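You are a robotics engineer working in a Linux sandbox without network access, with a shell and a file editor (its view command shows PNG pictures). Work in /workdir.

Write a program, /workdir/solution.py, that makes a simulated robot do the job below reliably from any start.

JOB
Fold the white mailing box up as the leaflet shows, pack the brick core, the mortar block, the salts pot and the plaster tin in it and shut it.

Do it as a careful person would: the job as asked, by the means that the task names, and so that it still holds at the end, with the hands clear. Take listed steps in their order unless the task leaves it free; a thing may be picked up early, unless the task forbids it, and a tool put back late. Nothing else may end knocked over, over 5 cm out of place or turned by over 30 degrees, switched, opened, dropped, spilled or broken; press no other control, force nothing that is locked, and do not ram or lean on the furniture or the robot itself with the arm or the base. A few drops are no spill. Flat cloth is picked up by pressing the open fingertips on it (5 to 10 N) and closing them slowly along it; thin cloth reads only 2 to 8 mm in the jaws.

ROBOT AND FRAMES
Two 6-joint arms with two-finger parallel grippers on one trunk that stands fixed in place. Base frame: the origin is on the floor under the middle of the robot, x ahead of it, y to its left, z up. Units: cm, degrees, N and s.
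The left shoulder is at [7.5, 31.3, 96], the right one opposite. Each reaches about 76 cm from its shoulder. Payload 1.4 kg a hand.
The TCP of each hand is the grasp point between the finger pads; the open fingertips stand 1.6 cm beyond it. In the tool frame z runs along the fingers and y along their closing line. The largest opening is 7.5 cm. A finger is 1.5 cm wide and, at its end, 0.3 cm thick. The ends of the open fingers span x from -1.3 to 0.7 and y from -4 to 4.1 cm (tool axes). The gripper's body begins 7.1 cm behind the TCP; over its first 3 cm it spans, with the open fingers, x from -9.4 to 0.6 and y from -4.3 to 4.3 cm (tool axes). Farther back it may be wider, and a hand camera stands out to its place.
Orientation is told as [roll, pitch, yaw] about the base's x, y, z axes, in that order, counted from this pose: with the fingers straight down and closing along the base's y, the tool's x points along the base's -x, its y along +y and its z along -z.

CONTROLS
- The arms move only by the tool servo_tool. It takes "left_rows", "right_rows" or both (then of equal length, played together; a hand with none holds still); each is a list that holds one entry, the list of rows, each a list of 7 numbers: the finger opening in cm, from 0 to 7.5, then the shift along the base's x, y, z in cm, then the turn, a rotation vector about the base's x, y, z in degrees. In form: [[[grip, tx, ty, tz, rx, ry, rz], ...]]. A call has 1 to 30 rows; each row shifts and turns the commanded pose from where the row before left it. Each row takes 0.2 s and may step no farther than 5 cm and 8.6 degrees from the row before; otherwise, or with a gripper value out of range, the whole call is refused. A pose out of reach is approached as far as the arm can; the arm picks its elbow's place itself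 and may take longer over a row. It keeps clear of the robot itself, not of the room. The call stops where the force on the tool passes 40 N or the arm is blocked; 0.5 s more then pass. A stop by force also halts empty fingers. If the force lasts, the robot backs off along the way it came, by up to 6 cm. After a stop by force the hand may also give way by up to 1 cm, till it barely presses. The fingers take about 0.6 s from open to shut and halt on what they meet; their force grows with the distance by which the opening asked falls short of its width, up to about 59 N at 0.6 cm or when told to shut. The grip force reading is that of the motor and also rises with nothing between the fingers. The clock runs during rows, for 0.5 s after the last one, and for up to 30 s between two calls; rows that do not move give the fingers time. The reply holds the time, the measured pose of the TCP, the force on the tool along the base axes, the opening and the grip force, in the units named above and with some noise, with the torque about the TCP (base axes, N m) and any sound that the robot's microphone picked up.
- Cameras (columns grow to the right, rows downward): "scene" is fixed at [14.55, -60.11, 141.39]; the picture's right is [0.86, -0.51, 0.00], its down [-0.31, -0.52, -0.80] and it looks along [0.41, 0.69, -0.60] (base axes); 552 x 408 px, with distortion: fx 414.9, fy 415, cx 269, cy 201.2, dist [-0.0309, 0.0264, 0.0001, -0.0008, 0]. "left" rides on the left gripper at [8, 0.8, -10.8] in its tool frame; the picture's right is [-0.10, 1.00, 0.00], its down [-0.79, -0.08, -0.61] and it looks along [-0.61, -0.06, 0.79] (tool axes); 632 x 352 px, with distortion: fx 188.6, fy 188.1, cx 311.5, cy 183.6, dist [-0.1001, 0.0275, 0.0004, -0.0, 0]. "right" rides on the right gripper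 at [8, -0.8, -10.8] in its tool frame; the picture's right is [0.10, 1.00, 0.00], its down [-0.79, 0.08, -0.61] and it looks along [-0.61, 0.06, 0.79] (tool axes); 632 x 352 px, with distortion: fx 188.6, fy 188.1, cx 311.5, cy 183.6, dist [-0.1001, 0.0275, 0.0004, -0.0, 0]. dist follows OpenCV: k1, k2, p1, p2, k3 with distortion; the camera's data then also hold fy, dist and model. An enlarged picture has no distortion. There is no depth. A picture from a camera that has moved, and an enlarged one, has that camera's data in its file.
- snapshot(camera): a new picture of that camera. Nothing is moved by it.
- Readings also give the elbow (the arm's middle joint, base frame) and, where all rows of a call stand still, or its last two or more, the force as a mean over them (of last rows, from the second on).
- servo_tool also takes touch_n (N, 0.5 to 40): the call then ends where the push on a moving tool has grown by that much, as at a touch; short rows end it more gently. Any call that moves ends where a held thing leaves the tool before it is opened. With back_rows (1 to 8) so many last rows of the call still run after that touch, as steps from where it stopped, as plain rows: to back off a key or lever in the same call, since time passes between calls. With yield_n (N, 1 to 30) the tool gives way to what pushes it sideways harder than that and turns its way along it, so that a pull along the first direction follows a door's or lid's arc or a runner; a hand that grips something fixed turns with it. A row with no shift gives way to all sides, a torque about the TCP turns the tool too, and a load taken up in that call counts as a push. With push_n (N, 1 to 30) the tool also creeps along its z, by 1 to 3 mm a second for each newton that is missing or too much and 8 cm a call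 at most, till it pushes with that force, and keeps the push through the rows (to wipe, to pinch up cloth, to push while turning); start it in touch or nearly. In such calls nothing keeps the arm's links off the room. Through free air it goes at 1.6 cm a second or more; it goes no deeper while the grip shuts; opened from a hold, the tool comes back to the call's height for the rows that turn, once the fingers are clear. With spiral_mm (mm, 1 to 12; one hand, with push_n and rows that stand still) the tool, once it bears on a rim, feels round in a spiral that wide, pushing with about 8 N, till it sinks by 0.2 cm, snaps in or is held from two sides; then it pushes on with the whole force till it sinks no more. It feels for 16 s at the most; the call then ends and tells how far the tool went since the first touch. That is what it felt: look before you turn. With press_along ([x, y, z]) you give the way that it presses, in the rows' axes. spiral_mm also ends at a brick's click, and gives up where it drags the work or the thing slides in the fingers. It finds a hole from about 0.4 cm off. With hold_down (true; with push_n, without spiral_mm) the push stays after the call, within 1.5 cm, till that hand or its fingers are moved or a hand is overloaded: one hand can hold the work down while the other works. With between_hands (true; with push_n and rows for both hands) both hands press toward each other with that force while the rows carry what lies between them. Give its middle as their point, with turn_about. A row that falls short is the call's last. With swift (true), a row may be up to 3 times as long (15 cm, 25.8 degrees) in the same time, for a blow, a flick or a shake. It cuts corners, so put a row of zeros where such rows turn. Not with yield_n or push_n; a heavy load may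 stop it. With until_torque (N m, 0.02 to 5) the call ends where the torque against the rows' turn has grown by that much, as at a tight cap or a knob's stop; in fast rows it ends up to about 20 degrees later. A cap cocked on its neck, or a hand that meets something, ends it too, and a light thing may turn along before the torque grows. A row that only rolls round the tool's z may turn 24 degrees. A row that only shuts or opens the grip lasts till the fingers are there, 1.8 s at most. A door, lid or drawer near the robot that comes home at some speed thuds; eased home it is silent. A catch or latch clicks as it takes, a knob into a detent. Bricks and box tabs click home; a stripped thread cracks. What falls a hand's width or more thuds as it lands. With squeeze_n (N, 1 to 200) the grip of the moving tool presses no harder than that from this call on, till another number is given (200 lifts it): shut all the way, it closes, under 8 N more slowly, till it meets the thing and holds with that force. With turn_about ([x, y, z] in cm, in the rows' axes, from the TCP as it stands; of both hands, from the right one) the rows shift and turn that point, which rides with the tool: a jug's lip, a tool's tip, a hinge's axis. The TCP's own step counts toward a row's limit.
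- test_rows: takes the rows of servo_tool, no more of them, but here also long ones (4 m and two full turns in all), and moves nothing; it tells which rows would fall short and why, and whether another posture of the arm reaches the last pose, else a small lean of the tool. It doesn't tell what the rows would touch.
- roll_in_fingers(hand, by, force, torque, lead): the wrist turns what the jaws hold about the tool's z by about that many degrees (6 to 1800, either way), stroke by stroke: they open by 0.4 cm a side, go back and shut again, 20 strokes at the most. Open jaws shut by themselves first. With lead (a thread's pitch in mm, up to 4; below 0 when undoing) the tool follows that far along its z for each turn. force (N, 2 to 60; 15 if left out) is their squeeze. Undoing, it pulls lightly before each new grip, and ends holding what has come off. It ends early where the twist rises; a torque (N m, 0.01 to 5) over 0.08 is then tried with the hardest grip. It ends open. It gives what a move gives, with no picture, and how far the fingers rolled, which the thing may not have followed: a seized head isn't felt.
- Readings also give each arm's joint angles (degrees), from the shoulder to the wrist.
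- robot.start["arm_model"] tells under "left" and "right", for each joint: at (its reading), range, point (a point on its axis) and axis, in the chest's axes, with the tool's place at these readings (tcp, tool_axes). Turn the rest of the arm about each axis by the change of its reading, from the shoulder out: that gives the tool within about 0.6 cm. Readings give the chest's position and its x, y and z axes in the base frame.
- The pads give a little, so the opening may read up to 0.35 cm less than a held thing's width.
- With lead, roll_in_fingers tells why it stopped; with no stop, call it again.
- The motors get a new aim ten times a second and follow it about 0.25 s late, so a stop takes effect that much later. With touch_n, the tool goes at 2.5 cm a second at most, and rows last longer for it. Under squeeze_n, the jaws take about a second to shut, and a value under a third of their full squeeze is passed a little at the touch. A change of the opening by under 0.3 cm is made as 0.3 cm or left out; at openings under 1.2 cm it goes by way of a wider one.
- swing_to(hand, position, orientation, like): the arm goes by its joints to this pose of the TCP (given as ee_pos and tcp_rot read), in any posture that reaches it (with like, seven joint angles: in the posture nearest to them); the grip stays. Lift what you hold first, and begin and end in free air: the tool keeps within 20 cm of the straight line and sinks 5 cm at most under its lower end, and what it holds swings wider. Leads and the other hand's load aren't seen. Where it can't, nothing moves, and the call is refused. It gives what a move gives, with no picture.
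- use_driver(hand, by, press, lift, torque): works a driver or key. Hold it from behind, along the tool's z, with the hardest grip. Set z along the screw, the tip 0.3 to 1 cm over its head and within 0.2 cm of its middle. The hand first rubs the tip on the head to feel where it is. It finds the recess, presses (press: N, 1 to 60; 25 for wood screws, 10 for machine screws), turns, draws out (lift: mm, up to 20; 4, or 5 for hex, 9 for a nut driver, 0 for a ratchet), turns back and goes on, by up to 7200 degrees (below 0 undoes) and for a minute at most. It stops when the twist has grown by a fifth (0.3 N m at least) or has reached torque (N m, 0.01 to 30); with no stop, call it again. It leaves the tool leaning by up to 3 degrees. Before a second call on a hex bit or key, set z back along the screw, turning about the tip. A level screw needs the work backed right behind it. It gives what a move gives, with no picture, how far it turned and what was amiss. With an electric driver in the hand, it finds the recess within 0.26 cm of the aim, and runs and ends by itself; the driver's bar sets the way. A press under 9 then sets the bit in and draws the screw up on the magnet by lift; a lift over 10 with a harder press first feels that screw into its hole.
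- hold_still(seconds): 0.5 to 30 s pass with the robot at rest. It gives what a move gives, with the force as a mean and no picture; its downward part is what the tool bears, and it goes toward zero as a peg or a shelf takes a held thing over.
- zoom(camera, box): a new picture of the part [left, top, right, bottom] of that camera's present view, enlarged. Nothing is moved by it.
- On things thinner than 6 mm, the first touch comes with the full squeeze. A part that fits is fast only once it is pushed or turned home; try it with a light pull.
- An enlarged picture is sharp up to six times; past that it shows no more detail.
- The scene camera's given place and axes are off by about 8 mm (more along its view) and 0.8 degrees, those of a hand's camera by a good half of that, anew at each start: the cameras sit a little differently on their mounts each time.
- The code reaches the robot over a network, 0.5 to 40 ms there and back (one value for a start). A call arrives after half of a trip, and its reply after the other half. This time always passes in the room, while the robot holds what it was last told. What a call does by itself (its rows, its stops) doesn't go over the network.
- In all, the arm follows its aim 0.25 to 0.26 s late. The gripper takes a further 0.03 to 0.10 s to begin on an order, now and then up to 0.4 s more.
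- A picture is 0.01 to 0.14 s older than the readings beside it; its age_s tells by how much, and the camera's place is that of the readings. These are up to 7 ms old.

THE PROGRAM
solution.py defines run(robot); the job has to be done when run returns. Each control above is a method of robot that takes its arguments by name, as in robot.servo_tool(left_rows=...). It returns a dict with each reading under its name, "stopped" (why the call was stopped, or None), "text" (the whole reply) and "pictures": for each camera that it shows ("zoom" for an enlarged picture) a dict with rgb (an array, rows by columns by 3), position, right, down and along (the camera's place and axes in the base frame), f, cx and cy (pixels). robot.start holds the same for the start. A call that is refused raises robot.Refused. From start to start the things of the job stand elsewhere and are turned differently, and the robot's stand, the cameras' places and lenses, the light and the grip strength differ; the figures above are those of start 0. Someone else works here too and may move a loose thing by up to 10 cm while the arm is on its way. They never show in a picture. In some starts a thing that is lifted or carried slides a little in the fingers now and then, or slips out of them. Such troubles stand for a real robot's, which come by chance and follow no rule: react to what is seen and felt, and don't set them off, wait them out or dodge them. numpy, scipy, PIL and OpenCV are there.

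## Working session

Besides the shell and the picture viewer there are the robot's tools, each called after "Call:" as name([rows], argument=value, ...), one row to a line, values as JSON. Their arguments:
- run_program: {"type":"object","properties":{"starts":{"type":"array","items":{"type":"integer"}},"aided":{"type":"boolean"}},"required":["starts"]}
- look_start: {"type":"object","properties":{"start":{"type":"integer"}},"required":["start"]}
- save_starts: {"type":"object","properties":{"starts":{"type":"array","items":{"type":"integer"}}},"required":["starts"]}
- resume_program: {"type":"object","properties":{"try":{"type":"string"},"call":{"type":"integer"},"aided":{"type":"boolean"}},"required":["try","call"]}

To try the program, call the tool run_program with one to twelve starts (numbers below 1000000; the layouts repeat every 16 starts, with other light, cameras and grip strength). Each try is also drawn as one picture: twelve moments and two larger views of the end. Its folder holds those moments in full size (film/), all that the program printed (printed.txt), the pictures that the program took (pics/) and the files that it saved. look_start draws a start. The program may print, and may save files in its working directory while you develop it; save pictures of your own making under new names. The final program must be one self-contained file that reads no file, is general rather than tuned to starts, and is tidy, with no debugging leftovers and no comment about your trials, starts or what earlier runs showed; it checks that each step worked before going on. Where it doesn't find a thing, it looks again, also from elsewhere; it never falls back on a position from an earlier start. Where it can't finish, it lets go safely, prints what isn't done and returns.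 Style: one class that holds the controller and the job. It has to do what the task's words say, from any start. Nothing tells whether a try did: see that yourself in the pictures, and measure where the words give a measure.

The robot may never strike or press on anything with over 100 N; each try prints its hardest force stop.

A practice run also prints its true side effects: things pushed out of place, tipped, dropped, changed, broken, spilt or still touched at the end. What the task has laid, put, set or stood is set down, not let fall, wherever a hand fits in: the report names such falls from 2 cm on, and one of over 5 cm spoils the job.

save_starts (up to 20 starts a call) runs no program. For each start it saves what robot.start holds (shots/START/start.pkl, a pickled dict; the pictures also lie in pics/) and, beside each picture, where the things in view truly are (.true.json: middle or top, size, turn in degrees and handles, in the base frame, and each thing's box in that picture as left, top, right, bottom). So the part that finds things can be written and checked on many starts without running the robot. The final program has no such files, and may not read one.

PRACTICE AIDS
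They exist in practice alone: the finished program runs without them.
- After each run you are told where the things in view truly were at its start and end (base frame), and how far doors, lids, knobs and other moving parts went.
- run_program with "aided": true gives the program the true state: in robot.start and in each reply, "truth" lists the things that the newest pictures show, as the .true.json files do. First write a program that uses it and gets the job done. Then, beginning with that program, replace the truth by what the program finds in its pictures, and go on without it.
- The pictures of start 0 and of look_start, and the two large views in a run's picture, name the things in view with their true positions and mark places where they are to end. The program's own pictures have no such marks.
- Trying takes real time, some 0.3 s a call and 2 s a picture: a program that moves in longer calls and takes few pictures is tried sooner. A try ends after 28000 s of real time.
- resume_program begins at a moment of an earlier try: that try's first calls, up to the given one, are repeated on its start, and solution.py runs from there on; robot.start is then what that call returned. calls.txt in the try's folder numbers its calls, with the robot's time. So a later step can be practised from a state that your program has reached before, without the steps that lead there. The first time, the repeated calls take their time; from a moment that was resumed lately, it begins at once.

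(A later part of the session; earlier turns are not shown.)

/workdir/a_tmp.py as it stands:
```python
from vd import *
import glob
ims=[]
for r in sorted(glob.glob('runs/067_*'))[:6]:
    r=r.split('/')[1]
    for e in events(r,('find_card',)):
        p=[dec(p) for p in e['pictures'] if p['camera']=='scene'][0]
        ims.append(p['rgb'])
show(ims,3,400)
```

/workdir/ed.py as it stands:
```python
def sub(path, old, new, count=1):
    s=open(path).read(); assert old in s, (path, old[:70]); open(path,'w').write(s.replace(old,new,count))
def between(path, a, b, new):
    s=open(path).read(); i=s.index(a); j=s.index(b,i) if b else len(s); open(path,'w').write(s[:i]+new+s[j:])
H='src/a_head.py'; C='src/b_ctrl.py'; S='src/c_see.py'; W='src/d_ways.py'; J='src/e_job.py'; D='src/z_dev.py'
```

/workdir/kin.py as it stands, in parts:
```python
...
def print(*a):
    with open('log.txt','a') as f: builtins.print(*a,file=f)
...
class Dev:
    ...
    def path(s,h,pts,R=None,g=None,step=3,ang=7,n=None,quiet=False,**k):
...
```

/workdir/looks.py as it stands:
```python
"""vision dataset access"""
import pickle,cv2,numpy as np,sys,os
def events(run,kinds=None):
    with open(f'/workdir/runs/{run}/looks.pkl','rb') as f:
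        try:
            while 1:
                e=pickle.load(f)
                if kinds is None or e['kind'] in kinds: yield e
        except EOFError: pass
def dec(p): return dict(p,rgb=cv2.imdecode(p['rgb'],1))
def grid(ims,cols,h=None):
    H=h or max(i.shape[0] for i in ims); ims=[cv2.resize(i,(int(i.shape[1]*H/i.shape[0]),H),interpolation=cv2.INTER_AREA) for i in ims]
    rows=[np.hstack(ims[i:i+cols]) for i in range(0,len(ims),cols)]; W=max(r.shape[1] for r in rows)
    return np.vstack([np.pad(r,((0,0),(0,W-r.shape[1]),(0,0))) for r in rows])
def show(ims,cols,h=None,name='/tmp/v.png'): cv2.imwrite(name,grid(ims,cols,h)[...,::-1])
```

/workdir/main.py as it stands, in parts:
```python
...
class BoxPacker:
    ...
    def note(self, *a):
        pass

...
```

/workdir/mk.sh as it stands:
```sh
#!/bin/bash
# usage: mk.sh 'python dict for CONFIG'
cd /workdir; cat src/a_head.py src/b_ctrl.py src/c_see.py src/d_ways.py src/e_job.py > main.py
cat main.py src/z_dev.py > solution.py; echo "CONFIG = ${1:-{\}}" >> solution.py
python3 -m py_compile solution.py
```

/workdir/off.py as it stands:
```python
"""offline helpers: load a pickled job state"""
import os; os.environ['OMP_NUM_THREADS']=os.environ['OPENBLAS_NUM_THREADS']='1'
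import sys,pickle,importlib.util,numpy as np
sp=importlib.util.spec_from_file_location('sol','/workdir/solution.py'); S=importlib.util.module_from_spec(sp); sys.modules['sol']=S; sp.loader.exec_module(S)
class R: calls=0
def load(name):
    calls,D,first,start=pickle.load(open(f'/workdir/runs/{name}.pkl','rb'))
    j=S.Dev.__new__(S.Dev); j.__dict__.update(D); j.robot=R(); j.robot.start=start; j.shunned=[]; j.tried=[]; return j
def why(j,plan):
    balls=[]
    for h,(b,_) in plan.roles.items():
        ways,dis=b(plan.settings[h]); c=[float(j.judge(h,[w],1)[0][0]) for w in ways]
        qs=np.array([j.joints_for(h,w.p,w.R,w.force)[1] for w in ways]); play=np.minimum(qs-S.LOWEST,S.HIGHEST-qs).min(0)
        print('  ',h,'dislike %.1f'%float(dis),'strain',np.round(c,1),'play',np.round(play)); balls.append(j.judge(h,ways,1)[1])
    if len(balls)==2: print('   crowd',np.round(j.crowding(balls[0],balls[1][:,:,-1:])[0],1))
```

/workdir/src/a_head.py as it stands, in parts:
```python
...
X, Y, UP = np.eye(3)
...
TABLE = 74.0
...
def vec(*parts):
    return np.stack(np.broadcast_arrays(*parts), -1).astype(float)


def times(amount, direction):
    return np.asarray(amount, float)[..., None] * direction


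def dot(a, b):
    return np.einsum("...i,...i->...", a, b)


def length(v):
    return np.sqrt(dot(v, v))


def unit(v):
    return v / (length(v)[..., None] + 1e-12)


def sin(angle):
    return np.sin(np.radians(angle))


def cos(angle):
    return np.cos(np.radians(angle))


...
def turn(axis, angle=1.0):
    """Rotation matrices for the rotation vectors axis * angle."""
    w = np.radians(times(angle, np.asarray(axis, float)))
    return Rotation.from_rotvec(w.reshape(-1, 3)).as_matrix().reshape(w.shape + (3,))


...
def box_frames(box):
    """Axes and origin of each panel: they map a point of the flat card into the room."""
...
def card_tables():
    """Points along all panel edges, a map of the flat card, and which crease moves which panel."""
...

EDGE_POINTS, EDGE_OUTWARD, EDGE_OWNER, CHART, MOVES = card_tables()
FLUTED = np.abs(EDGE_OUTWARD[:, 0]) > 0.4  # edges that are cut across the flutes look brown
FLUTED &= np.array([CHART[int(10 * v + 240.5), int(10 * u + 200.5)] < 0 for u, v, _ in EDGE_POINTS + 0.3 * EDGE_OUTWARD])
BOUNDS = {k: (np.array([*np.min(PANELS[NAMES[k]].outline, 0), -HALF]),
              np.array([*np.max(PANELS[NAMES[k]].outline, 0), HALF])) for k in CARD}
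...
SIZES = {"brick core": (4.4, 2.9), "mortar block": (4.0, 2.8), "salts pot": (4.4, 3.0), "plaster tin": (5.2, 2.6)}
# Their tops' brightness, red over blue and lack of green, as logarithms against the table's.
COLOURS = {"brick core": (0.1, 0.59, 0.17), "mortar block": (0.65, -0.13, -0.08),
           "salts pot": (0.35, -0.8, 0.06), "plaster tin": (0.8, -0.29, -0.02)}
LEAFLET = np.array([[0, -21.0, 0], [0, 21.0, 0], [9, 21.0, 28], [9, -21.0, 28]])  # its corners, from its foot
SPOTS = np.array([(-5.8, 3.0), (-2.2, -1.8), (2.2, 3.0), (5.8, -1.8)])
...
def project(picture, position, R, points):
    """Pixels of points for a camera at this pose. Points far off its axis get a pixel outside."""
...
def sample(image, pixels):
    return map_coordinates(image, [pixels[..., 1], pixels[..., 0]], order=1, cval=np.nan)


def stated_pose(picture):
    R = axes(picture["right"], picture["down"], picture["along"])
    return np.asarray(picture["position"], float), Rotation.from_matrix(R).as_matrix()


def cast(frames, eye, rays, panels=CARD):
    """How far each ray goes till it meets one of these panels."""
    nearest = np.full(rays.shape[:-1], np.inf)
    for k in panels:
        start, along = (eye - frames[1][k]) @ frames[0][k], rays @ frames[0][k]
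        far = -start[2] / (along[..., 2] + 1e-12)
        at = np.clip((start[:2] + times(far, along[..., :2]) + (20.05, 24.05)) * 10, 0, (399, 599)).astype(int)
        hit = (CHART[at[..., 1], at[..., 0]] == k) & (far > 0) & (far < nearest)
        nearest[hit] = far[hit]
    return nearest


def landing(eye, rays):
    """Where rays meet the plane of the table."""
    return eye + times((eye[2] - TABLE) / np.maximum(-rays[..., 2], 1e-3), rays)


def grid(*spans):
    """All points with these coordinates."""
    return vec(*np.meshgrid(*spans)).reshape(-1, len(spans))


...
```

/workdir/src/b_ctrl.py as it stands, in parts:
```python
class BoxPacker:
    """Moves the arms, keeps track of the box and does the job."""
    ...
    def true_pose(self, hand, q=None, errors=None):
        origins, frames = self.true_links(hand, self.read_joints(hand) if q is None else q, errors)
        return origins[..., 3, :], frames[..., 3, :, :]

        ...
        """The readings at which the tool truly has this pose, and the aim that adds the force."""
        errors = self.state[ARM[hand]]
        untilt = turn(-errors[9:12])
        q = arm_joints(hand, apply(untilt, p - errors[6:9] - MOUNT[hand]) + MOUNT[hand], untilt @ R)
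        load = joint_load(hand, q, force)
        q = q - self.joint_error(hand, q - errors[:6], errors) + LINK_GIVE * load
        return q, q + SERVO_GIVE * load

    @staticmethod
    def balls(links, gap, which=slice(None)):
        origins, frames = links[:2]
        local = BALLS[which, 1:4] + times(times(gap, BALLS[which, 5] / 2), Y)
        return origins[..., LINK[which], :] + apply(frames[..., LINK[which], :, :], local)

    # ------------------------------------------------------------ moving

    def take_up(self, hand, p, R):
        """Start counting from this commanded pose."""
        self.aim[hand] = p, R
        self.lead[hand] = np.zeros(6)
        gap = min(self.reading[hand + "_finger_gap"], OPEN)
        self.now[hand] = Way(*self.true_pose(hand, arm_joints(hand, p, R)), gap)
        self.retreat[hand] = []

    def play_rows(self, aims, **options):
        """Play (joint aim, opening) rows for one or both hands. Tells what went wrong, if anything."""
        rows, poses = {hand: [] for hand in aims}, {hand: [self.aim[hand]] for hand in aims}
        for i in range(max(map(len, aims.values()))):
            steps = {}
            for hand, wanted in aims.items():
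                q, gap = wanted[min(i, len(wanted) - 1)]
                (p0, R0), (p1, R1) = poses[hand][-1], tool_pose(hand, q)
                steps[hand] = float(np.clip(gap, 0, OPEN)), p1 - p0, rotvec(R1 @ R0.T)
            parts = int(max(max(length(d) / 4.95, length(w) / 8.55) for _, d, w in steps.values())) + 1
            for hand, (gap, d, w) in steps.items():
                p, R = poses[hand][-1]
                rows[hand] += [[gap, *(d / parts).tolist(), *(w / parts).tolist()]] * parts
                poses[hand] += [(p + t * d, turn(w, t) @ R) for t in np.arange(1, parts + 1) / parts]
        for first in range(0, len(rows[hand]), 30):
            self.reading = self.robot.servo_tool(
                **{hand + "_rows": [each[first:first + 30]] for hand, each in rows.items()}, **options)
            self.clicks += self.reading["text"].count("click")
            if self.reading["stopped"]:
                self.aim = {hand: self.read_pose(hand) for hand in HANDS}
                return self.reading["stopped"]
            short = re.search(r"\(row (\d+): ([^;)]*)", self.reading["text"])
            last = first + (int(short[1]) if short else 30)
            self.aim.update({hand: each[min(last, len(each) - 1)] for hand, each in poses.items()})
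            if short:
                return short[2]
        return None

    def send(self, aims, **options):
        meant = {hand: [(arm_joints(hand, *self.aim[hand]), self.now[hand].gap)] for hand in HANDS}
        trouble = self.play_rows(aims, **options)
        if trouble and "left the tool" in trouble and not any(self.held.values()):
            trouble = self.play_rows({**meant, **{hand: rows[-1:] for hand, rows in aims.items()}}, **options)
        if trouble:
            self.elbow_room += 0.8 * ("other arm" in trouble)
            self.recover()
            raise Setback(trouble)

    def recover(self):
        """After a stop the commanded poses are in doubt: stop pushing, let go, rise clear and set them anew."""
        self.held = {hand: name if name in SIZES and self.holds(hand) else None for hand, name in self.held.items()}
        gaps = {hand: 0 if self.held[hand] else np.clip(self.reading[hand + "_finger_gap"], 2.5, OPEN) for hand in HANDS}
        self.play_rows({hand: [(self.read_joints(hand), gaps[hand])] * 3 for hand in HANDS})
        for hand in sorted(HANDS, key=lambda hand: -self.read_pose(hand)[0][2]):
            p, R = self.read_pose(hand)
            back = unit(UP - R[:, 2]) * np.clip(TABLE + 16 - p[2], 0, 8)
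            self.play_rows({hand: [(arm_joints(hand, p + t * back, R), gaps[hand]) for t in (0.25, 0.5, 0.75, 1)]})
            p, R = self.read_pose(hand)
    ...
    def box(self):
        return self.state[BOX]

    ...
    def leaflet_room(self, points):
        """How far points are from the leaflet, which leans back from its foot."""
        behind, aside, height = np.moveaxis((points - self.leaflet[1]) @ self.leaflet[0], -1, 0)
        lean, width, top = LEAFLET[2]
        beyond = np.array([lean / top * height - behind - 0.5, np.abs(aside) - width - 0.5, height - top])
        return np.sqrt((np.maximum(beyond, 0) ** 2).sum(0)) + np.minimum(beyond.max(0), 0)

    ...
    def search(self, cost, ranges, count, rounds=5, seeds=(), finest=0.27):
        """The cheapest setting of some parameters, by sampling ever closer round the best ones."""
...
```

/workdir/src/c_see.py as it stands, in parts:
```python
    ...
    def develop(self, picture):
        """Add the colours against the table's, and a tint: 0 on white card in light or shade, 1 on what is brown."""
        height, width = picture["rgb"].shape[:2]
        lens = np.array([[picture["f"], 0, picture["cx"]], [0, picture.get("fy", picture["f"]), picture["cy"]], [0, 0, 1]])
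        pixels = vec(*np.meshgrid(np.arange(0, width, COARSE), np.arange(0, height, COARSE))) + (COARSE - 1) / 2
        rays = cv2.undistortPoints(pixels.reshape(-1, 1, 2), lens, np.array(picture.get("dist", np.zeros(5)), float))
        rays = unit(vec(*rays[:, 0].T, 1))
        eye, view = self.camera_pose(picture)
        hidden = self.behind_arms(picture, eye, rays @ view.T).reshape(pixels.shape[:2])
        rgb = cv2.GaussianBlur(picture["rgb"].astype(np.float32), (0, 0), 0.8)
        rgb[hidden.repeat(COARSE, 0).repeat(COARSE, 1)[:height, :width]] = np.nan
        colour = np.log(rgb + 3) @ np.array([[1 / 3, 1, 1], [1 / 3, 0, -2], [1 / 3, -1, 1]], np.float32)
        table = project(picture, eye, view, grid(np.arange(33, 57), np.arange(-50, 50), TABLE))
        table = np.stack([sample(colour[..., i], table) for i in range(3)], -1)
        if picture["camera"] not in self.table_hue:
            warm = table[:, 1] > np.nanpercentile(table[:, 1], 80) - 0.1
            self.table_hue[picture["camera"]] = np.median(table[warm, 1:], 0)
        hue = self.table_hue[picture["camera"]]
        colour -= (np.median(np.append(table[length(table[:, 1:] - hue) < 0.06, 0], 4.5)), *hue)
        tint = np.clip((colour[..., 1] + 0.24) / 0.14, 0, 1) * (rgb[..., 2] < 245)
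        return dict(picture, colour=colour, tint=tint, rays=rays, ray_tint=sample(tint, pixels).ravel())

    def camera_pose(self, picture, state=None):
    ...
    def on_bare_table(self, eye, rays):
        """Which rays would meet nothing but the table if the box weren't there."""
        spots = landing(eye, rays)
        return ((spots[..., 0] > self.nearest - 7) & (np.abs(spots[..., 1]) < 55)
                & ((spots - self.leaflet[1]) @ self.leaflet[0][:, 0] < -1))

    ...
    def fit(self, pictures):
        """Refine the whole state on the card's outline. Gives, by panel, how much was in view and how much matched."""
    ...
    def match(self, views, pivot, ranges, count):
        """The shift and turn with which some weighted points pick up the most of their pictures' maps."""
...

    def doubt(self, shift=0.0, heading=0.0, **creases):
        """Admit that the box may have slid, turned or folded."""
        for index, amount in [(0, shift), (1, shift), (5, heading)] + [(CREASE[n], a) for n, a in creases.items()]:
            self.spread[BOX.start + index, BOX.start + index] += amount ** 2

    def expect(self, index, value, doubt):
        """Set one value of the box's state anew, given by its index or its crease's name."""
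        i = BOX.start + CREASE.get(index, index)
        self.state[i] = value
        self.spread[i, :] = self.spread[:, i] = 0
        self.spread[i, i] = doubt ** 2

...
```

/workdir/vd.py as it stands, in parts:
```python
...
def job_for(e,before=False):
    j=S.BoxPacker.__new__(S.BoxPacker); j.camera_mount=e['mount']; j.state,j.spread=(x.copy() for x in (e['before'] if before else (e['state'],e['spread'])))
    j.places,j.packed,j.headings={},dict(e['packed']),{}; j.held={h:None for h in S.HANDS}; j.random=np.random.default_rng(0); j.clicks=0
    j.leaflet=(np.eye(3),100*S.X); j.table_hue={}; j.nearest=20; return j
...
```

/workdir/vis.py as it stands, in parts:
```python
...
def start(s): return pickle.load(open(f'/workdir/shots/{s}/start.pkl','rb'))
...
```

View /tmp/v.png

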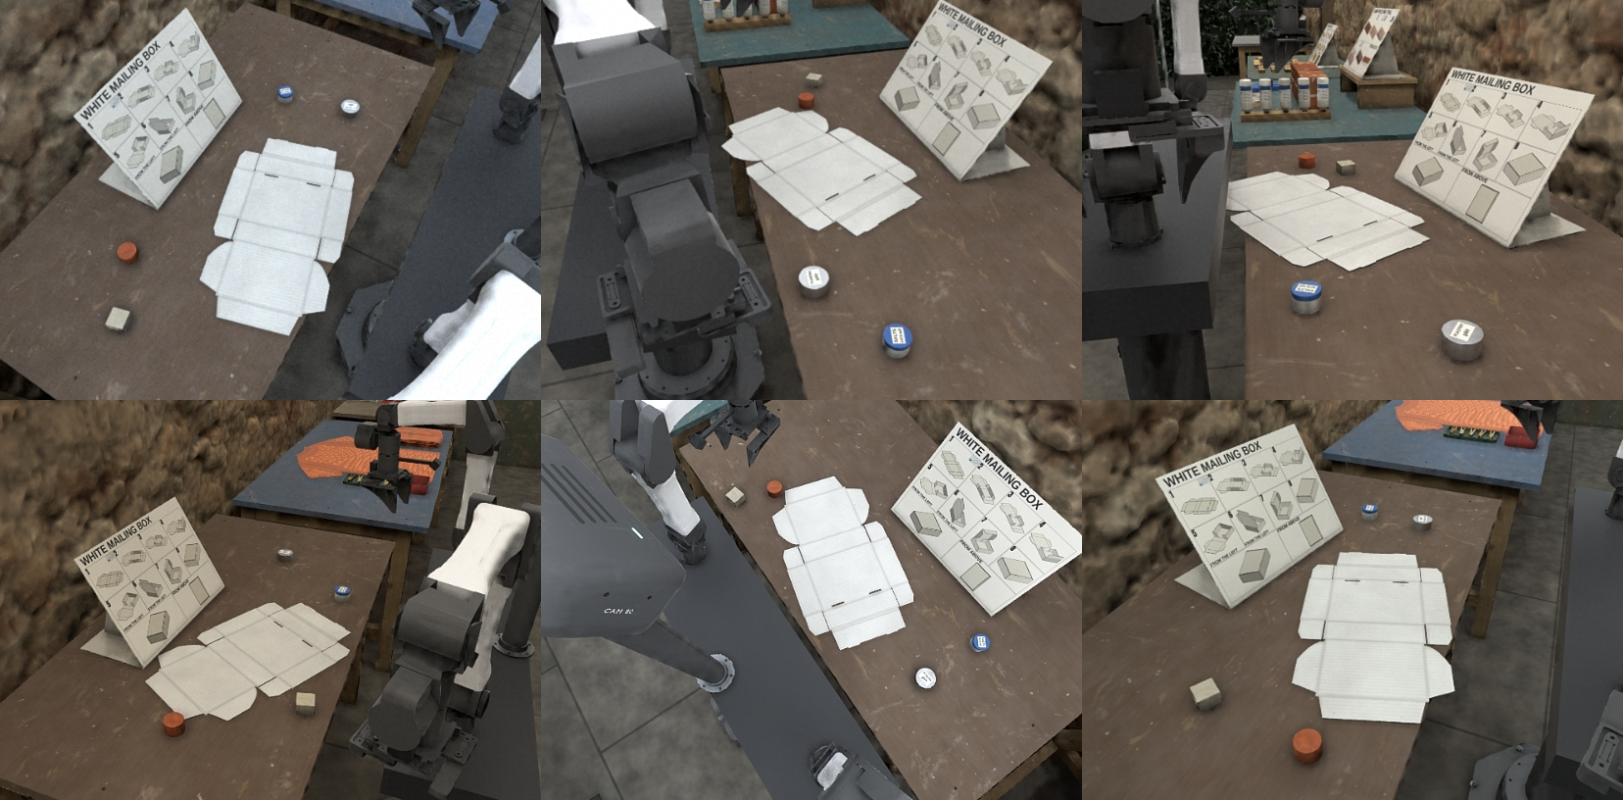

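```bash
cd /workdir && rm a_tmp.py && python3 - <<'E'
from ed import *
sub(H,'''LEAFLET = np.array([[0, -21.0, 0], [0, 21.0, 0], [9, 21.0, 28], [9, -21.0, 28]])  # its corners, from its foot''','''LEAFLET = 15.2, 21.2, 26.2  # a top corner of it: behind, beside and above the middle of its foot''')
sub(C,"lean, width, top = LEAFLET[2]","lean, width, top = LEAFLET")
sub(S,'''    def doubt(self, shift''','''    @staticmethod
    def whiteness(picture):
        bright, warm, _ = np.moveaxis(picture["colour"], -1, 0)
        return np.clip(4 * bright - 1, 0, 1) * np.clip(-10 * warm - 0.5, 0, 1) - 0.5

    def find_card(self, pictures):
        """Find the flat card anywhere on the table. Tells whether it was found."""
        points = grid(np.arange(-18, 19, 2.0), np.arange(-22, 36, 2.0), 0)
        weights = np.where(on_chart(points), 1.0, -1.0)
        views = [(picture, self.whiteness(picture), points + (0, 0, TABLE), weights) for picture in pictures]
        _, shift, heading = max((self.match(views, TABLE * UP, [(25, 65), (-20, 20), (first, first + 60)], 200)
                                 for first in range(-180, 180, 60)), key=lambda found: found[0])
        for index, value, doubt in ((0, shift[0], 1.5), (1, shift[1], 1.5), (5, heading, 3)):
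            self.expect(index, value, doubt)
        self.nearest = shift[0] - 8
        state, spread, tally = self.fit(pictures)
        self.note("card", tally.sum(1))
        if tally[1].sum() < max(150, 0.7 * tally[0].sum()):
            return False
        self.state, self.spread = state, spread
        return True

    def find_leaflet(self, pictures):
        """Find the leaflet on its stand behind the card. Tells whether it was found."""
        slope, top = unit(np.array(LEAFLET) * (1, 0, 1)), np.hypot(*LEAFLET[::2])
        plan = grid(np.linspace(-1, 1, 9), np.linspace(-1, 1, 9))
        plan = plan[np.abs(plan).max(1) == 1]
        depths = np.array([-3, -1, -0.4, 0.4, 1, 3])
        points = plan * (LEAFLET[1], top / 2) + times(depths[:, None], np.trunc(plan))
        points = times(points[..., 0], Y) + times(points[..., 1] + top / 2, slope) + TABLE * UP
        views = [(picture, self.whiteness(picture), points.reshape(-1, 3), -np.sign(depths).repeat(len(plan)))
                 for picture in pictures]
        score, shift, heading = self.match(views, TABLE * UP, [self.box[0] + (15, 42), (-25, 25), (-25, 25)], 600)
        self.note("leaflet", score)
        if score < 40:
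            return False
        self.leaflet = turn(UP, heading), shift + TABLE * UP
        return True

    def find_sample(self, pictures, name, middle, reach):
        """Find a sample within reach of a point, by its silhouette and the colour of its top."""
        (width, height), around = SIZES[name], np.arange(7.5, 360, 15)
        facing = np.round(around / 90) * 90 if name in SQUARE else around
        frames, views = box_frames(self.box), []
        for picture in pictures:
            eye, view = self.camera_pose(picture)
            bright, *hue = np.moveaxis(picture["colour"], -1, 0)
            other = np.clip(np.maximum(np.hypot(hue[0] / 0.07, hue[1] / 0.05), bright / 0.25) - 1, 0, 1)
            wrong = (picture["colour"] - COLOURS[name]) / (0.5, 0.2, 0.1)
            rays = picture["rays"] @ view.T
            covered = np.isfinite(cast(frames, eye, rays)) | ~self.on_bare_table(eye, rays)
            alike = np.exp(-dot(wrong, wrong) / 2)
            other = np.where(self.enlarged(picture, covered), np.minimum(other, 2 * np.abs(alike - alike_card)), other)
            views.append((picture, eye, view, other, alike))

    def doubt(self, shift''')
E
python3 - <<'E'
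import os; os.chdir('/workdir')
from vd import *
ims=[]
for r in ('066_start49','066_start54','066_start55','066_start56'):
    es=list(events(r,('things',)))
    print(r,[(e['call'],list(e['places'])) for e in es])
    for e in es[1:5]:
        j=job_for(e)
        best=None
        for p in e['pictures']:
            if p['camera']=='scene': continue
            eye,view=j.camera_pose(p)
            for n,c in e['places'].items():
                d=np.linalg.norm(c-eye)
                if best is None or d<best[0]: best=(d,p,n)
        ims.append(dec(best[1])['rgb'])
show(ims,4,230)
E
```

```text
066_start49 [(35, ['brick core', 'mortar block', 'salts pot', 'plaster tin']), (655, ['brick core', 'mortar block', 'salts pot', 'plaster tin']), (676, ['mortar block', 'salts pot', 'plaster tin']), (695, ['salts pot', 'plaster tin']), (715, ['plaster tin'])]
066_start54 [(35, ['brick core', 'mortar block', 'salts pot', 'plaster tin'])]
066_start55 [(35, ['brick core', 'mortar block', 'salts pot', 'plaster tin']), (676, ['brick core', 'mortar block', 'salts pot', 'plaster tin']), (694, ['mortar block', 'salts pot', 'plaster tin']), (717, ['salts pot', 'plaster tin']), (738, ['plaster tin'])]
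066_start56 [(35, ['brick core', 'mortar block', 'salts pot', 'plaster tin']), (692, ['brick core', 'mortar block', 'salts pot', 'plaster tin']), (713, ['mortar block', 'salts pot', 'plaster tin']), (734, ['salts pot', 'plaster tin']), (756, ['plaster tin'])]
```

View /tmp/v.png

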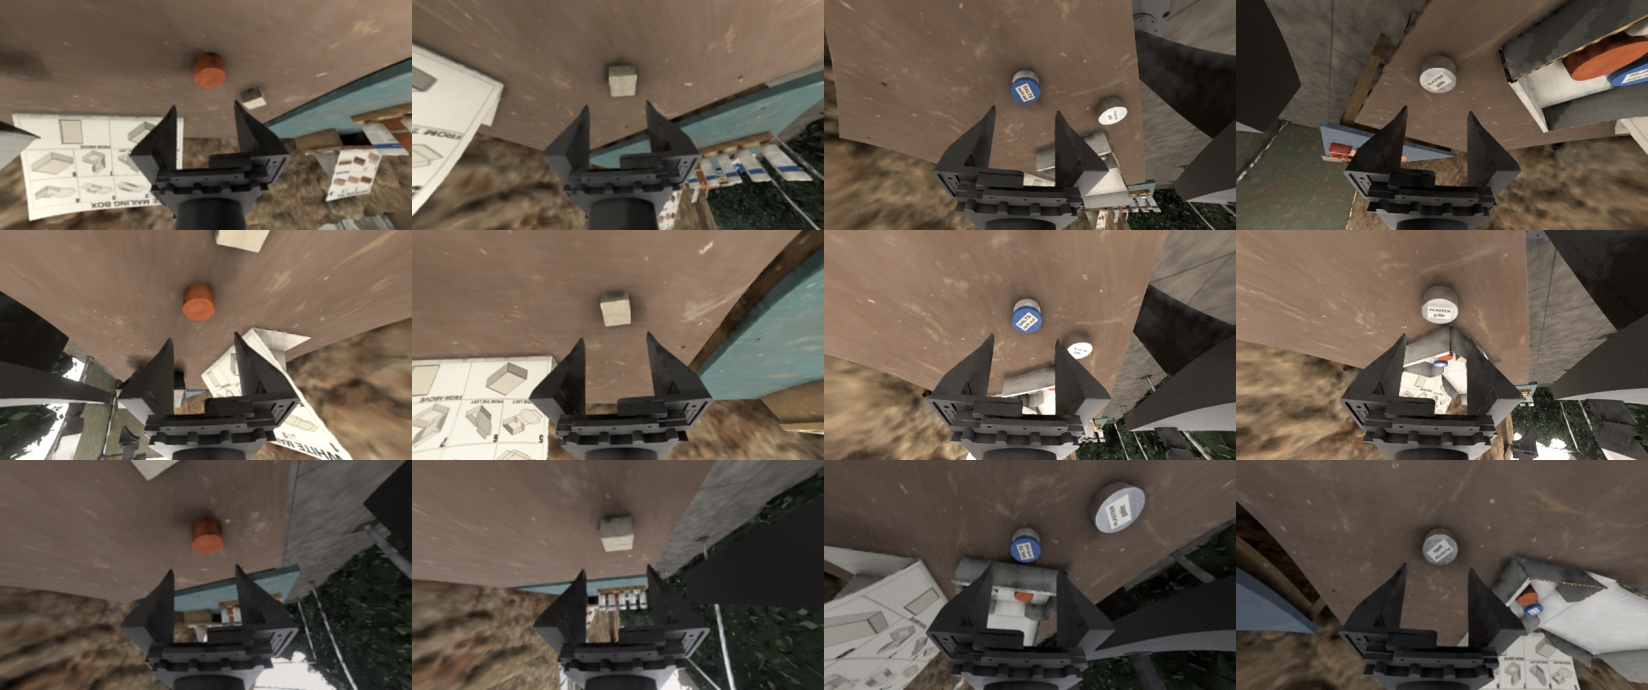

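```bash
cd /workdir && python3 - <<'E'
from ed import *
between(S,'    def find_sample(','    def doubt(self, shift','''    def find_sample(self, picture, name, middle, reach):
        """Find a sample within reach of a point by the colour of its top and the contrast at its rims."""
        (width, height), around = SIZES[name], np.arange(7.5, 360, 15)
        facing = np.round(around / 90) * 90 if name in SQUARE else around
        eye, view = self.camera_pose(picture)

        def colour(points):
            return sample_all(picture["colour"], project(picture, eye, view, points))

        def cost(a):
            top, heading = vec(a["x"], a["y"], TABLE + height), a["heading"][:, None]
            normal = vec(cos(heading + facing), sin(heading + facing), 0)
            spokes = times(width / 2 / cos(around - facing), vec(cos(heading + around), sin(heading + around), 0))
            rims = top[:, None] + spokes - times(np.array([0, height])[:, None, None], UP)
            probe = times(np.maximum(0.2, 1.2 * length(top - eye) / picture["f"])[:, None], normal)
            step = np.tanh(np.nan_to_num(length((colour(rims + probe) - colour(rims - probe)) / (0.4, 0.2, 0.15))))
            near = dot(normal, rims[1] - eye) < 0
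            sharp = np.where(near, (step[0] + step[1]) / 2, step[0]).mean(1)
            wrong = (colour(top[:, None] + 0.75 * spokes) - COLOURS[name]) / (0.45, 0.22, 0.1)
            alike = np.nan_to_num(np.exp(-dot(wrong, wrong) / 2)).mean(1)
            open_view = cast(box_frames(self.box), eye, unit(top - eye)) > length(top - eye)
            return -sharp * np.minimum(2 * alike, 0.7 + 0.3 * alike) * open_view * (self.leaflet_room(top) > 1)

        ranges = {"x": middle[0] + np.array([-1, 1]) * reach[0], "y": middle[1] + np.array([-1, 1]) * reach[1],
                  "heading": (-50, 50)}
        seeds = grid(np.arange(*ranges["x"], 1.2), np.arange(*ranges["y"], 1.2), 0)
        best = seeds[cost(dict(zip(ranges, seeds.T))).argmin()]
        worst, best = self.search(cost, {**ranges, "x": best[0] + (-2, 2), "y": best[1] + (-2, 2)}, 200, 6, finest=0.1)
        return -worst, vec(best["x"], best["y"], TABLE + height / 2), best["heading"]

''')
sub(S,'best[0] + (-2, 2), "y": best[1] + (-2, 2)','best[0] + np.array([-2, 2]), "y": best[1] + np.array([-2, 2])')
sub(S,'[self.box[0] + (15, 42),','[(self.box[0] + 15, self.box[0] + 42),')
sub(H,'''def stated_pose(picture):''','''def sample_all(image, pixels):
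    return np.stack([sample(image[..., i], pixels) for i in range(3)], -1)


def stated_pose(picture):''')
sub(S,'''        table = project(picture, eye, view, grid(np.arange(33, 57), np.arange(-50, 50), TABLE))
        table = np.stack([sample(colour[..., i], table) for i in range(3)], -1)
''','''        table = sample_all(colour, project(picture, eye, view, grid(np.arange(33, 57), np.arange(-50, 50), TABLE)))
''')
sub(H,'''FLUTED &= np.array([CHART[int(10 * v + 240.5), int(10 * u + 200.5)] < 0 for u, v, _ in EDGE_POINTS + 0.3 * EDGE_OUTWARD])
''','''FLUTED &= panel_at(EDGE_POINTS + 0.3 * EDGE_OUTWARD) < 0
''')
sub(H,'''EDGE_POINTS, EDGE_OUTWARD, EDGE_OWNER, CHART, MOVES = card_tables()''','''def panel_at(points):
    """The panel under each point of the flat card, or -1."""
    at = np.clip((points[..., :2] + (20.05, 24.05)) * 10, 0, (399, 599)).astype(int)
    return CHART[at[..., 1], at[..., 0]]


EDGE_POINTS, EDGE_OUTWARD, EDGE_OWNER, CHART, MOVES = card_tables()''')
sub(H,'''        at = np.clip((start[:2] + times(far, along[..., :2]) + (20.05, 24.05)) * 10, 0, (399, 599)).astype(int)
        hit = (CHART[at[..., 1], at[..., 0]] == k) & (far > 0) & (far < nearest)
''','''        hit = (panel_at(start + times(far, along)) == k) & (far > 0) & (far < nearest)
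''')
sub(S,'np.where(on_chart(points), 1.0, -1.0)','np.where(panel_at(points) < 0, -1.0, 1.0)')
sub(H,'''# Their tops' brightness''','''SQUARE = ("mortar block",)
# Their tops' brightness''')
E
./mk.sh && cat > t_find.py <<'E'
from vd import *
import glob,time
S.BoxPacker.note=lambda s,*a: print('  ',*a,end='')
for r in sorted(glob.glob('runs/067_*')):
    r=r.split('/')[1]
    e=next(events(r,('find_card',))); j=job_for(e,True); j.nearest=0
    t=time.time()
    p=j.develop([dec(p) for p in e['pictures'] if p['camera']=='scene'][0])
    print(r,end='')
    ok=j.find_card([p]); b=e['truth']['white mailing box']
    print(ok,np.round(j.box[[0,1,5]]-[*b['centre'][:2],b['yaw']],1),end='')
    ok=j.find_leaflet([p]); print(ok,np.round(j.leaflet[1][:2]),'%.1fs'%(time.time()-t))
    for n in S.SIZES:
        sc,pl,h=j.find_sample(p,n,(48,0),(28,56)); T=e['truth'].get(n)
        print('     ',n[:6],'%.2f'%sc,np.round(pl[:2]-T['centre'][:2],1) if T else pl,*(['%.0f'%((h-T['yaw']+45)%90-45)] if T and n in S.SQUARE else []),end='')
    print(' %.1fs'%(time.time()-t))
E
python3 t_find.py
```

```text
067_start64   card [268. 262.]True [ 0.2 -1.  -0.2]   leaflet 83.99114395678043True [74.  3.] 0.6s
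      brick  0.93 [-0.  -1.3]      mortar 0.86 [ 0.1 -1.3] -1      salts  0.77 [-0. -1.]      plaste 0.83 [ 0.1 -0.9] 1.1s
067_start65   card [267. 235.]True [-1.9  1.   0.5]   leaflet 88.7694935053587True [67. 10.] 0.5s
      brick  0.82 [-2.5  0.5]      mortar 0.49 [-21. -74.] 44      salts  0.82 [-0.9  1.3]      plaste 0.67 [-1.1  1. ] 1.1s
067_start66   card [334. 280.]True [-0.2  0.2 -0. ]   leaflet 91.88040401786566True [61. -0.] 0.5s
      brick  0.72 [-0.  -0.3]      mortar 0.50 [  1.3 -71.1] -35      salts  0.82 [-0.1  0.6]      plaste 0.78 [-0.2  0.3] 1.1s
067_start67   card [357. 321.]True [-1.2  0.6 -0.7]   leaflet 89.25948835909367True [73.  3.] 0.5s
      brick  0.95 [-1.   0.6]      mortar 0.85 [-1.   0.7] -1      salts  0.74 [-1.3  0.8]      plaste 0.68 [-1.8  1.3] 1.1s
067_start68   card [319. 314.]True [-0.3 -0.4 -0.3]   leaflet 87.85017028450966True [63. -6.] 0.5s
      brick  0.94 [ 0.3 -0.5]      mortar 0.69 [ 12.5 -73.8] 19      salts  0.88 [-0.8 -0.5]      plaste 0.94 [-0.6 -0.2] 1.0s
067_start69   card [262. 259.]True [-0.3  0.5  0.2]   leaflet 91.11408994719386True [76.  4.] 0.5s
      brick  0.94 [-0.4  0.6]      mortar 0.53 [-17.8 -72.5] 4      salts  0.70 [-0.4  0.9]      plaste 0.73 [-0.3  1. ] 1.1s
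067_start71   card [270. 257.]True [0.6 0.3 0.1]   leaflet 92.63499547541142True [65. 16.] 0.5s
      brick  0.86 [ 0.4 -0. ]      mortar 0.71 [ 0.5 -0.3] 3      salts  0.84 [0.6 0.6]      plaste 0.51 [16.5 34.4] 1.1s
067_start73   card [206. 197.]True [ 1.1  2.4 -0.2]   leaflet 90.58104105293751True [66. -2.] 0.5s
      brick  0.92 [0.9 2.2]      mortar 0.79 [0.9 2.2] 0      salts  0.70 [0.9 2.9]      plaste 0.78 [0.9 3. ] 1.0s
067_start74   card [247. 244.]True [ 0.7 -1.8  0.6]   leaflet 85.88845424726605True [72.  5.] 0.5s
      brick  0.88 [ 0.4 -2.8]      mortar 0.74 [ 0.2 -2.8] 0      salts  0.89 [ 0.7 -1.5]      plaste 0.96 [ 0.9 -1.5] 1.0s
067_start75   card [353. 325.]True [-1.5  0.3 -0. ]   leaflet 73.70122756808996True [68. 23.] 0.5s
      brick  0.92 [-1.1  0.2]      mortar 0.85 [-1.   0.2] 0      salts  0.71 [-1.6  0.4]      plaste 0.53 [13.  76.6] 1.1s
067_start78   card [294. 278.]True [ 0.6  0.3 -0.7]   leaflet 85.26225479738787True [74. -7.] 0.5s
      brick  0.90 [1.2 0.2]      mortar 0.73 [1.3 0.4] 0      salts  0.87 [0.4 0.6]      plaste 0.83 [0.3 0.5] 1.1s
067_start79   card [227. 206.]True [-2.2 -0.5 -0.1]   leaflet 90.61049183784053True [60.  2.] 0.5s
      brick  0.82 [-2.4 -1. ]      mortar 0.53 [ 19.3 -67.9] 32      salts  0.79 [-1.9 -0.2]      plaste 0.78 [-2.1 -0.4] 1.0s
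```

```bash
cd /workdir && cat > t_col.py <<'E'
from vd import *
import glob,time
S.BoxPacker.note=lambda s,*a: None
ims=[]
for r in sorted(glob.glob('runs/067_*')):
    r=r.split('/')[1]
    e=next(events(r,('find_card',))); j=job_for(e,True); j.nearest=0
    p=j.develop([dec(p) for p in e['pictures'] if p['camera']=='scene'][0])
    ok=j.find_card([p]); b=e['truth']['white mailing box']; off=j.box[:2]-b['centre'][:2]
    print(r,end='')
    for n in ('mortar block','plaster tin'):
        T=e['truth'][n]
        sc,pl,h=j.find_sample(p,n,np.array(T['centre'][:2])+off,(1.5,1.5))
        eye,view=j.camera_pose(p); w,hh=S.SIZES[n]; a=np.arange(0,360,15)
        c=S.sample_all(p['colour'],S.project(p,eye,view,S.vec(pl[0]+.7*w/2*S.cos(a),pl[1]+.7*w/2*S.sin(a),74+hh)))
        print('   %.2f'%sc,np.round(pl[:2]-T['centre'][:2],1),np.round(np.nanmedian(c,0),2),end='')
        x,y=S.project(p,eye,view,pl).astype(int); ims.append(np.pad(p['rgb'],((20,20),(20,20),(0,0)))[y:y+40,x:x+40])
    print()
show(ims,12,130)
E
python3 t_col.py
```

```text
067_start64   0.86 [ 0.1 -1.3] [ 0.68 -0.13 -0.08]   0.83 [ 0.1 -0.9] [ 0.84 -0.28 -0.02]
067_start65   0.63 [-2.7  0.7] [ 0.58 -0.13 -0.08]   0.68 [-1.   0.8] [ 0.91 -0.31 -0.02]
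067_start66   0.58 [-0.1 -0.4] [ 0.58 -0.13 -0.07]   0.78 [-0.2  0.3] [ 0.72 -0.29 -0.03]
067_start67   0.85 [-1.   0.7] [ 0.72 -0.15 -0.08]   0.68 [-1.8  1.3] [ 0.59 -0.28 -0.02]
067_start68   0.83 [ 0.4 -0.2] [ 0.62 -0.13 -0.08]   0.94 [-0.6 -0.2] [ 0.82 -0.29 -0.02]
067_start69   0.83 [-0.6  0.7] [ 0.6  -0.13 -0.08]   0.73 [-0.3  1. ] [ 0.7  -0.29 -0.02]
067_start71   0.71 [ 0.5 -0.2] [ 0.64 -0.12 -0.08]   0.82 [0.6 0.3] [ 0.88 -0.3  -0.02]
067_start73   0.79 [0.9 2.1] [ 0.68 -0.15 -0.08]   0.78 [0.9 3. ] [ 0.78 -0.32 -0.02]
067_start74   0.74 [ 0.2 -2.8] [ 0.63 -0.15 -0.08]   0.96 [ 0.9 -1.5] [ 0.77 -0.35 -0.03]
067_start75   0.85 [-1.   0.2] [ 0.67 -0.14 -0.09]   0.54 [-1.3  0.6] [ 0.85 -0.31 -0.02]
067_start78   0.73 [1.2 0.4] [ 0.62 -0.14 -0.08]   0.83 [0.3 0.5] [ 0.78 -0.31 -0.02]
067_start79   0.00 [-4.5 -1. ] [nan nan nan]   0.78 [-2.  -0.4] [ 0.66 -0.3  -0.01]/workdir/t_col.py:16: RuntimeWarning: All-NaN slice encountered
  print('   %.2f'%sc,np.round(pl[:2]-T['centre'][:2],1),np.round(np.nanmedian(c,0),2),end='')
```

View /tmp/v.png

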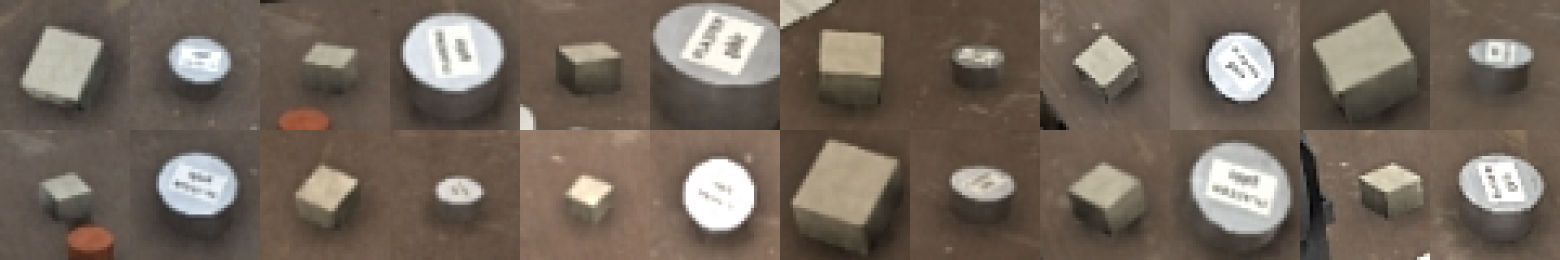

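```bash
cd /workdir && python3 - <<'E'
from ed import *
sub(S,"        def cost(a):\n            top, heading","        def cost(a, span=0.2):\n            top, heading")
sub(S,"np.maximum(0.2, 1.2 * length(top - eye)","np.maximum(span, 1.2 * length(top - eye)")
sub(S,"cost(dict(zip(ranges, seeds.T))).argmin()","cost(dict(zip(ranges, seeds.T)), 0.8).argmin()")
sub(S,"- COLOURS[name]) / (0.45, 0.22, 0.1)","- COLOURS[name]) / (0.35 * np.abs(COLOURS[name]) + (0.2, 0.04, 0.03))")
sub(S,"top[:, None] + 0.75 * spokes","top[:, None] + 0.72 * spokes")
sub(S,'''        tint = np.clip((colour[..., 1] + 0.24) / 0.14, 0, 1) * (rgb[..., 2] < 245)
''','''        colour[rgb[..., 2] > 245, 1:] = -0.29, -0.02  # what is overexposed counts as white
        tint = np.clip((colour[..., 1] + 0.24) / 0.14, 0, 1)
''')
sub(H,'"mortar block": (0.65, -0.13, -0.08)','"mortar block": (0.65, -0.14, -0.08)')
E
./mk.sh; python3 t_find.py | grep -v card; cat > t_hov.py <<'E'
from vd import *
import glob,time
S.BoxPacker.note=lambda s,*a: None
for r in sorted(glob.glob('runs/06[3-6]_*')):
    r=r.split('/')[1]
    if not os.path.exists(f'runs/{r}/looks.pkl'): continue
    es=list(events(r,('things',)))
    for e in es[1:]:
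        j=job_for(e); best=None
        for p in e['pictures']:
            if p['camera']=='scene': continue
            eye,view=j.camera_pose(p)
            for n,c in e['places'].items():
                d=np.linalg.norm(c-eye)
                if best is None or d<best[0]: best=(d,p,n)
        p=j.develop(dec(best[1])); n=best[2]; T=e['truth'][n]
        sc,pl,h=j.find_sample(p,n,T['centre'],(12,12))
        hand=p['camera']; tp,tR=j.true_pose(hand,p['joints'][hand])
        print(r[-7:],n[:5],'%.2f'%sc,np.round(pl[:2]-T['centre'][:2],1),*(['%.0f'%((h-T['yaw']+45)%90-45)] if n in S.SQUARE else []),end=' | ')
    if es[1:]: print()
E
python3 t_hov.py
```

```text
      brick  0.92 [-0.  -1.3]      mortar 0.86 [ 0.1 -1.3] -2      salts  0.78 [-0.1 -1. ]      plaste 0.82 [ 0.1 -0.9] 1.1s
      brick  0.82 [-2.5  0.6]      mortar 0.62 [-2.7  0.7] 1      salts  0.82 [-1.   1.3]      plaste 0.67 [-1.   0.8] 1.0s
      brick  0.71 [-0.  -0.3]      mortar 0.57 [-0.1 -0.5] -4      salts  0.81 [-0.1  0.6]      plaste 0.78 [-0.2  0.3] 1.0s
      brick  0.95 [-0.9  0.6]      mortar 0.84 [-1.   0.7] -1      salts  0.74 [-1.3  0.7]      plaste 0.68 [-1.8  1.3] 1.0s
      brick  0.94 [ 0.3 -0.4]      mortar 0.83 [ 0.4 -0.2] 0      salts  0.86 [-0.8 -0.5]      plaste 0.94 [-0.6 -0.2] 1.1s
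      brick  0.93 [-0.4  0.6]      mortar 0.82 [-0.6  0.7] -7      salts  0.71 [-0.4  0.8]      plaste 0.73 [-0.3  1. ] 1.0s
      brick  0.87 [ 0.5 -0. ]      mortar 0.70 [ 0.5 -0.3] 3      salts  0.83 [0.6 0.6]      plaste 0.82 [0.6 0.3] 1.0s
      brick  0.92 [0.9 2.2]      mortar 0.79 [0.9 2.1] -0      salts  0.73 [0.9 2.9]      plaste 0.78 [0.9 3. ] 1.0s
      brick  0.86 [ 0.4 -2.7]      mortar 0.74 [ 0.2 -2.8] 0      salts  0.89 [ 0.7 -1.5]      plaste 0.97 [ 0.9 -1.5] 1.1s
      brick  0.91 [-1.1  0.2]      mortar 0.85 [-1.   0.2] -1      salts  0.72 [-1.6  0.4]      plaste 0.53 [-1.3  0.5] 1.1s
      brick  0.90 [1.1 0.2]      mortar 0.73 [1.3 0.4] 0      salts  0.86 [0.4 0.6]      plaste 0.82 [0.3 0.5] 1.1s
      brick  0.83 [-2.4 -0.9]      mortar 0.35 [33.9 -0.8] 41      salts  0.79 [-1.9 -0.2]      plaste 0.78 [-2.  -0.4] 1.1s
start35 brick 0.02 [-5.9  1. ] | 
start48 morta 0.00 [-11.5 -12.9] 30 | 
start49 brick 0.86 [-1.2  0.5] | start49 morta 0.85 [-1.3  0.5] 1 | start49 salts 0.81 [-0.2  0.3] | start49 plast 0.82 [-0.5  0.2] | 
start52 morta 0.02 [  3.5 -10.8] -41 | start52 morta 0.83 [-0.4  0.2] 1 | start52 plast 0.67 [-0.1  0.6] | start52 morta 0.79 [-0.3  0.2] -1 | start52 plast 0.16 [ 7.6 12.7] | start52 plast 0.86 [0.1 0.3] | 
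start55 morta 0.28 [-0.8  0.2] -4 | start55 morta 0.89 [-0.9  0.3] -1 | start55 salts 0.86 [-0.2  0.4] | start55 plast 0.81 [-0.3  0.2] | 
start56 morta 0.10 [0.3 3.1] -32 | start56 morta 0.74 [-0.8  0.1] 1 | start56 salts 0.88 [0.2 0.6] | start56 plast 0.79 [0.1 0.2] | 
start57 brick 0.84 [ 0.2 -0.3] | start57 morta 0.90 [ 0.  -0.4] -3 | start57 salts 0.86 [-0.3 -0.3] | start57 plast 0.80 [-0.1 -0.6] | start57 plast 0.42 [13.3  3.8] | start57 plast 0.83 [-0.3 -0.3] | 
start58 brick 0.80 [-0.1  0. ] | start58 morta 0.81 [-0.4  0.1] -1 | start58 morta 0.74 [-0.5  0.2] -0 | start58 salts 0.28 [-0.6  0.5] | start58 plast 0.90 [-0.   0.3] | 
start63 morta 0.00 [12.8 -3.2] 13 | start63 morta 0.84 [0.1 0.2] 2 | start63 salts 0.80 [0.5 0.5] | start63 plast 0.81 [0.5 0.3] | 
numpy/lib/_nanfunctions_impl.py:1406: RuntimeWarning: All-NaN slice encountered
  return _nanquantile_unchecked(
numpy/_core/fromnumeric.py:3860: RuntimeWarning: Mean of empty slice.
  return _methods._mean(a, axis=axis, dtype=dtype,
numpy/_core/_methods.py:136: RuntimeWarning: invalid value encountered in divide
  ret = um.true_divide(
```

```bash
cd /workdir && python3 - <<'E'
from ed import *
between(S,'        table = sample_all(colour','        colour[rgb[..., 2] > 245','''        spots = landing(eye, rays @ view.T)
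        table = sample_all(colour, pixels.reshape(-1, 2)[(np.abs(spots[:, :2] - (52, 0)) < (24, 52)).all(1)])
        table = table[np.isfinite(table[:, 0])]
        if picture["camera"] not in self.table_hue and len(table) > 500:
            warm = table[:, 1] > np.percentile(table[:, 1], 85) - 0.1
            self.table_hue[picture["camera"]] = np.median(table[warm, 1:], 0)
        hue = self.table_hue.get(picture["camera"], np.array([np.nan] * 2))
        colour -= (np.median(np.append(table[length(table[:, 1:] - hue) < 0.06, 0], 4.5)), *hue)
''')
E
./mk.sh; cat >> vd.py <<'E'
import glob,time
def runs(pat='06[3-6]_*'): return [r.split('/')[1] for r in sorted(glob.glob('runs/'+pat)) if os.path.exists(r+'/looks.pkl')]
def hues(r):
    H={}
    for e in events(r,('look',)):
        j=job_for(e); j.table_hue=H
        for p in e['pictures']:
            if p['camera'] not in H: j.develop(dec(p))
        if len(H)==3: break
    return H
def leaflet_of(r):
    st=int(r.split('start')[1])%16
    foot={0:(74,4),1:(69,9),2:(61,0),3:(74,2.5),4:(63,-6),5:(76,4),6:(75,4),7:(64.5,16),8:(60,0),9:(65,-4),10:(71,7),11:(69,23),12:(70,0),13:(66,5),14:(73,-7),15:(62,2)}[st]
    return np.eye(3),np.array([foot[0]-2,foot[1],74.])
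def prepared(r,e,H,before=True):
    j=job_for(e,before); j.table_hue=H; j.leaflet=leaflet_of(r); j.nearest=LAY[int(r.split('start')[1])%16]-8
    P={p['camera']:j.develop(dec(p)) for p in e['pictures']}; j.photograph=lambda c,close=False: P[c]; j.P=P
    return j
LAY=[47,43,36,50,39,53,51,39,34,35,47,45,45,40,50,44]
S.BoxPacker.note=lambda s,*a: None
E
cat > t_hov.py <<'E'
from vd import *
for r in runs():
    es=list(events(r,('things',))); H=hues(r)
    for e in es[1:]:
        j=prepared(r,e,H); best=None
        for c in S.HANDS:
            p=j.P[c]; tp,tR=j.true_pose(c,p['joints'][c])
            for n,pl in e['places'].items():
                d=np.linalg.norm(pl-tp)
                if best is None or d<best[0]: best=(d,p,n)
        p=best[1]; n=best[2]; T=e['truth'][n]
        sc,pl,h=j.find_sample(p,n,T['centre'],(12,12))
        print(r[-2:],n[:5],'%.0f %.2f'%(best[0],sc),np.round(pl[:2]-T['centre'][:2],1),*(['%.0f'%((h-T['yaw']+45)%90-45)] if n in S.SQUARE else []),end=' | ')
    if es[1:]: print()
E
python3 t_hov.py; python3 - <<'E'
import os; os.chdir('/workdir')
from vd import *
for r in runs('*'):
    print(r,sum(1 for e in events(r,('check',))),end='; ')
E
```

```text
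35 brick 7 0.88 [-0.7 -0.2] | 
48 brick 7 0.76 [-1.8  0.5] | 
49 brick 7 0.86 [-1.2  0.5] | 49 morta 7 0.84 [-1.3  0.5] 1 | 49 salts 7 0.82 [-0.2  0.3] | 49 plast 8 0.83 [-0.5  0.2] | 
52 brick 7 0.83 [-0.4  0.2] | 52 morta 8 0.83 [-0.4  0.2] 1 | 52 plast 29 0.67 [-0.1  0.6] | 52 morta 7 0.79 [-0.3  0.2] 0 | 52 salts 7 0.77 [0.1 0.7] | 52 plast 8 0.86 [0.1 0.3] | 
55 brick 8 0.85 [-0.7  0.3] | 55 morta 8 0.89 [-0.9  0.3] -1 | 55 salts 7 0.39 [-0.2  0.3] | 55 plast 8 0.13 [-0.5  0.2] | 
56 brick 7 0.84 [-0.8  0.4] | 56 morta 7 0.75 [-0.8  0.1] 1 | 56 salts 7 0.88 [0.2 0.6] | 56 plast 8 0.78 [0.1 0.3] | 
57 brick 7 0.81 [ 0.2 -0.3] | 57 morta 7 0.89 [ 0.  -0.4] -3 | 57 salts 8 0.86 [-0.3 -0.3] | 57 plast 18 0.80 [-0.1 -0.6] | 57 salts 8 0.74 [-0.3 -0.2] | 57 plast 8 0.83 [-0.3 -0.2] | 
58 brick 8 0.81 [-0.1  0. ] | 58 morta 8 0.82 [-0.4  0.1] -1 | 58 morta 8 0.77 [-0.5  0.2] -0 | 58 salts 8 0.34 [-0.6  0.5] | 58 plast 7 0.90 [0.  0.3] | 
63 brick 7 0.80 [-0.1  0.4] | 63 morta 8 0.85 [0.  0.2] 3 | 63 salts 7 0.80 [0.6 0.5] | 63 plast 7 0.80 [0.5 0.3] | 
060_start0 5; 060_start13 22; 060_start18 22; 060_start19 31; 060_start21 7; 060_start25 30; 060_start26 22; 060_start30 22; 060_start31 25; 060_start8 33; 061_start0 2; 061_start25 3; 061_start8 2; 062_start13 3; 063_start17 20; 063_start20 20; 063_start22 6; 063_start23 8; 063_start27 5; 063_start28 22; 063_start32 12; 063_start37 9; 063_start40 21; 063_start42 5; 064_start0 3; 064_start18 3; 064_start21 2; 064_start22 3; 064_start23 3; 064_start27 3; 064_start42 3; 065_start34 22; 065_start35 28; 065_start37 25; 065_start40 22; 065_start42 34; 065_start43 24; 065_start47 34; 065_start48 26; 066_start49 29; 066_start51 32; 066_start52 34; 066_start54 10; 066_start55 30; 066_start56 30; 066_start57 31; 066_start58 35; 066_start62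 32; 066_start63 29; 067_start64 0; 067_start65 0; 067_start66 0; 067_start67 0; 067_start68 0; 067_start69 0; 067_start71 0; 067_start73 0; 067_start74 0; 067_start75 0; 067_start78 0; 067_start79 0; 
```

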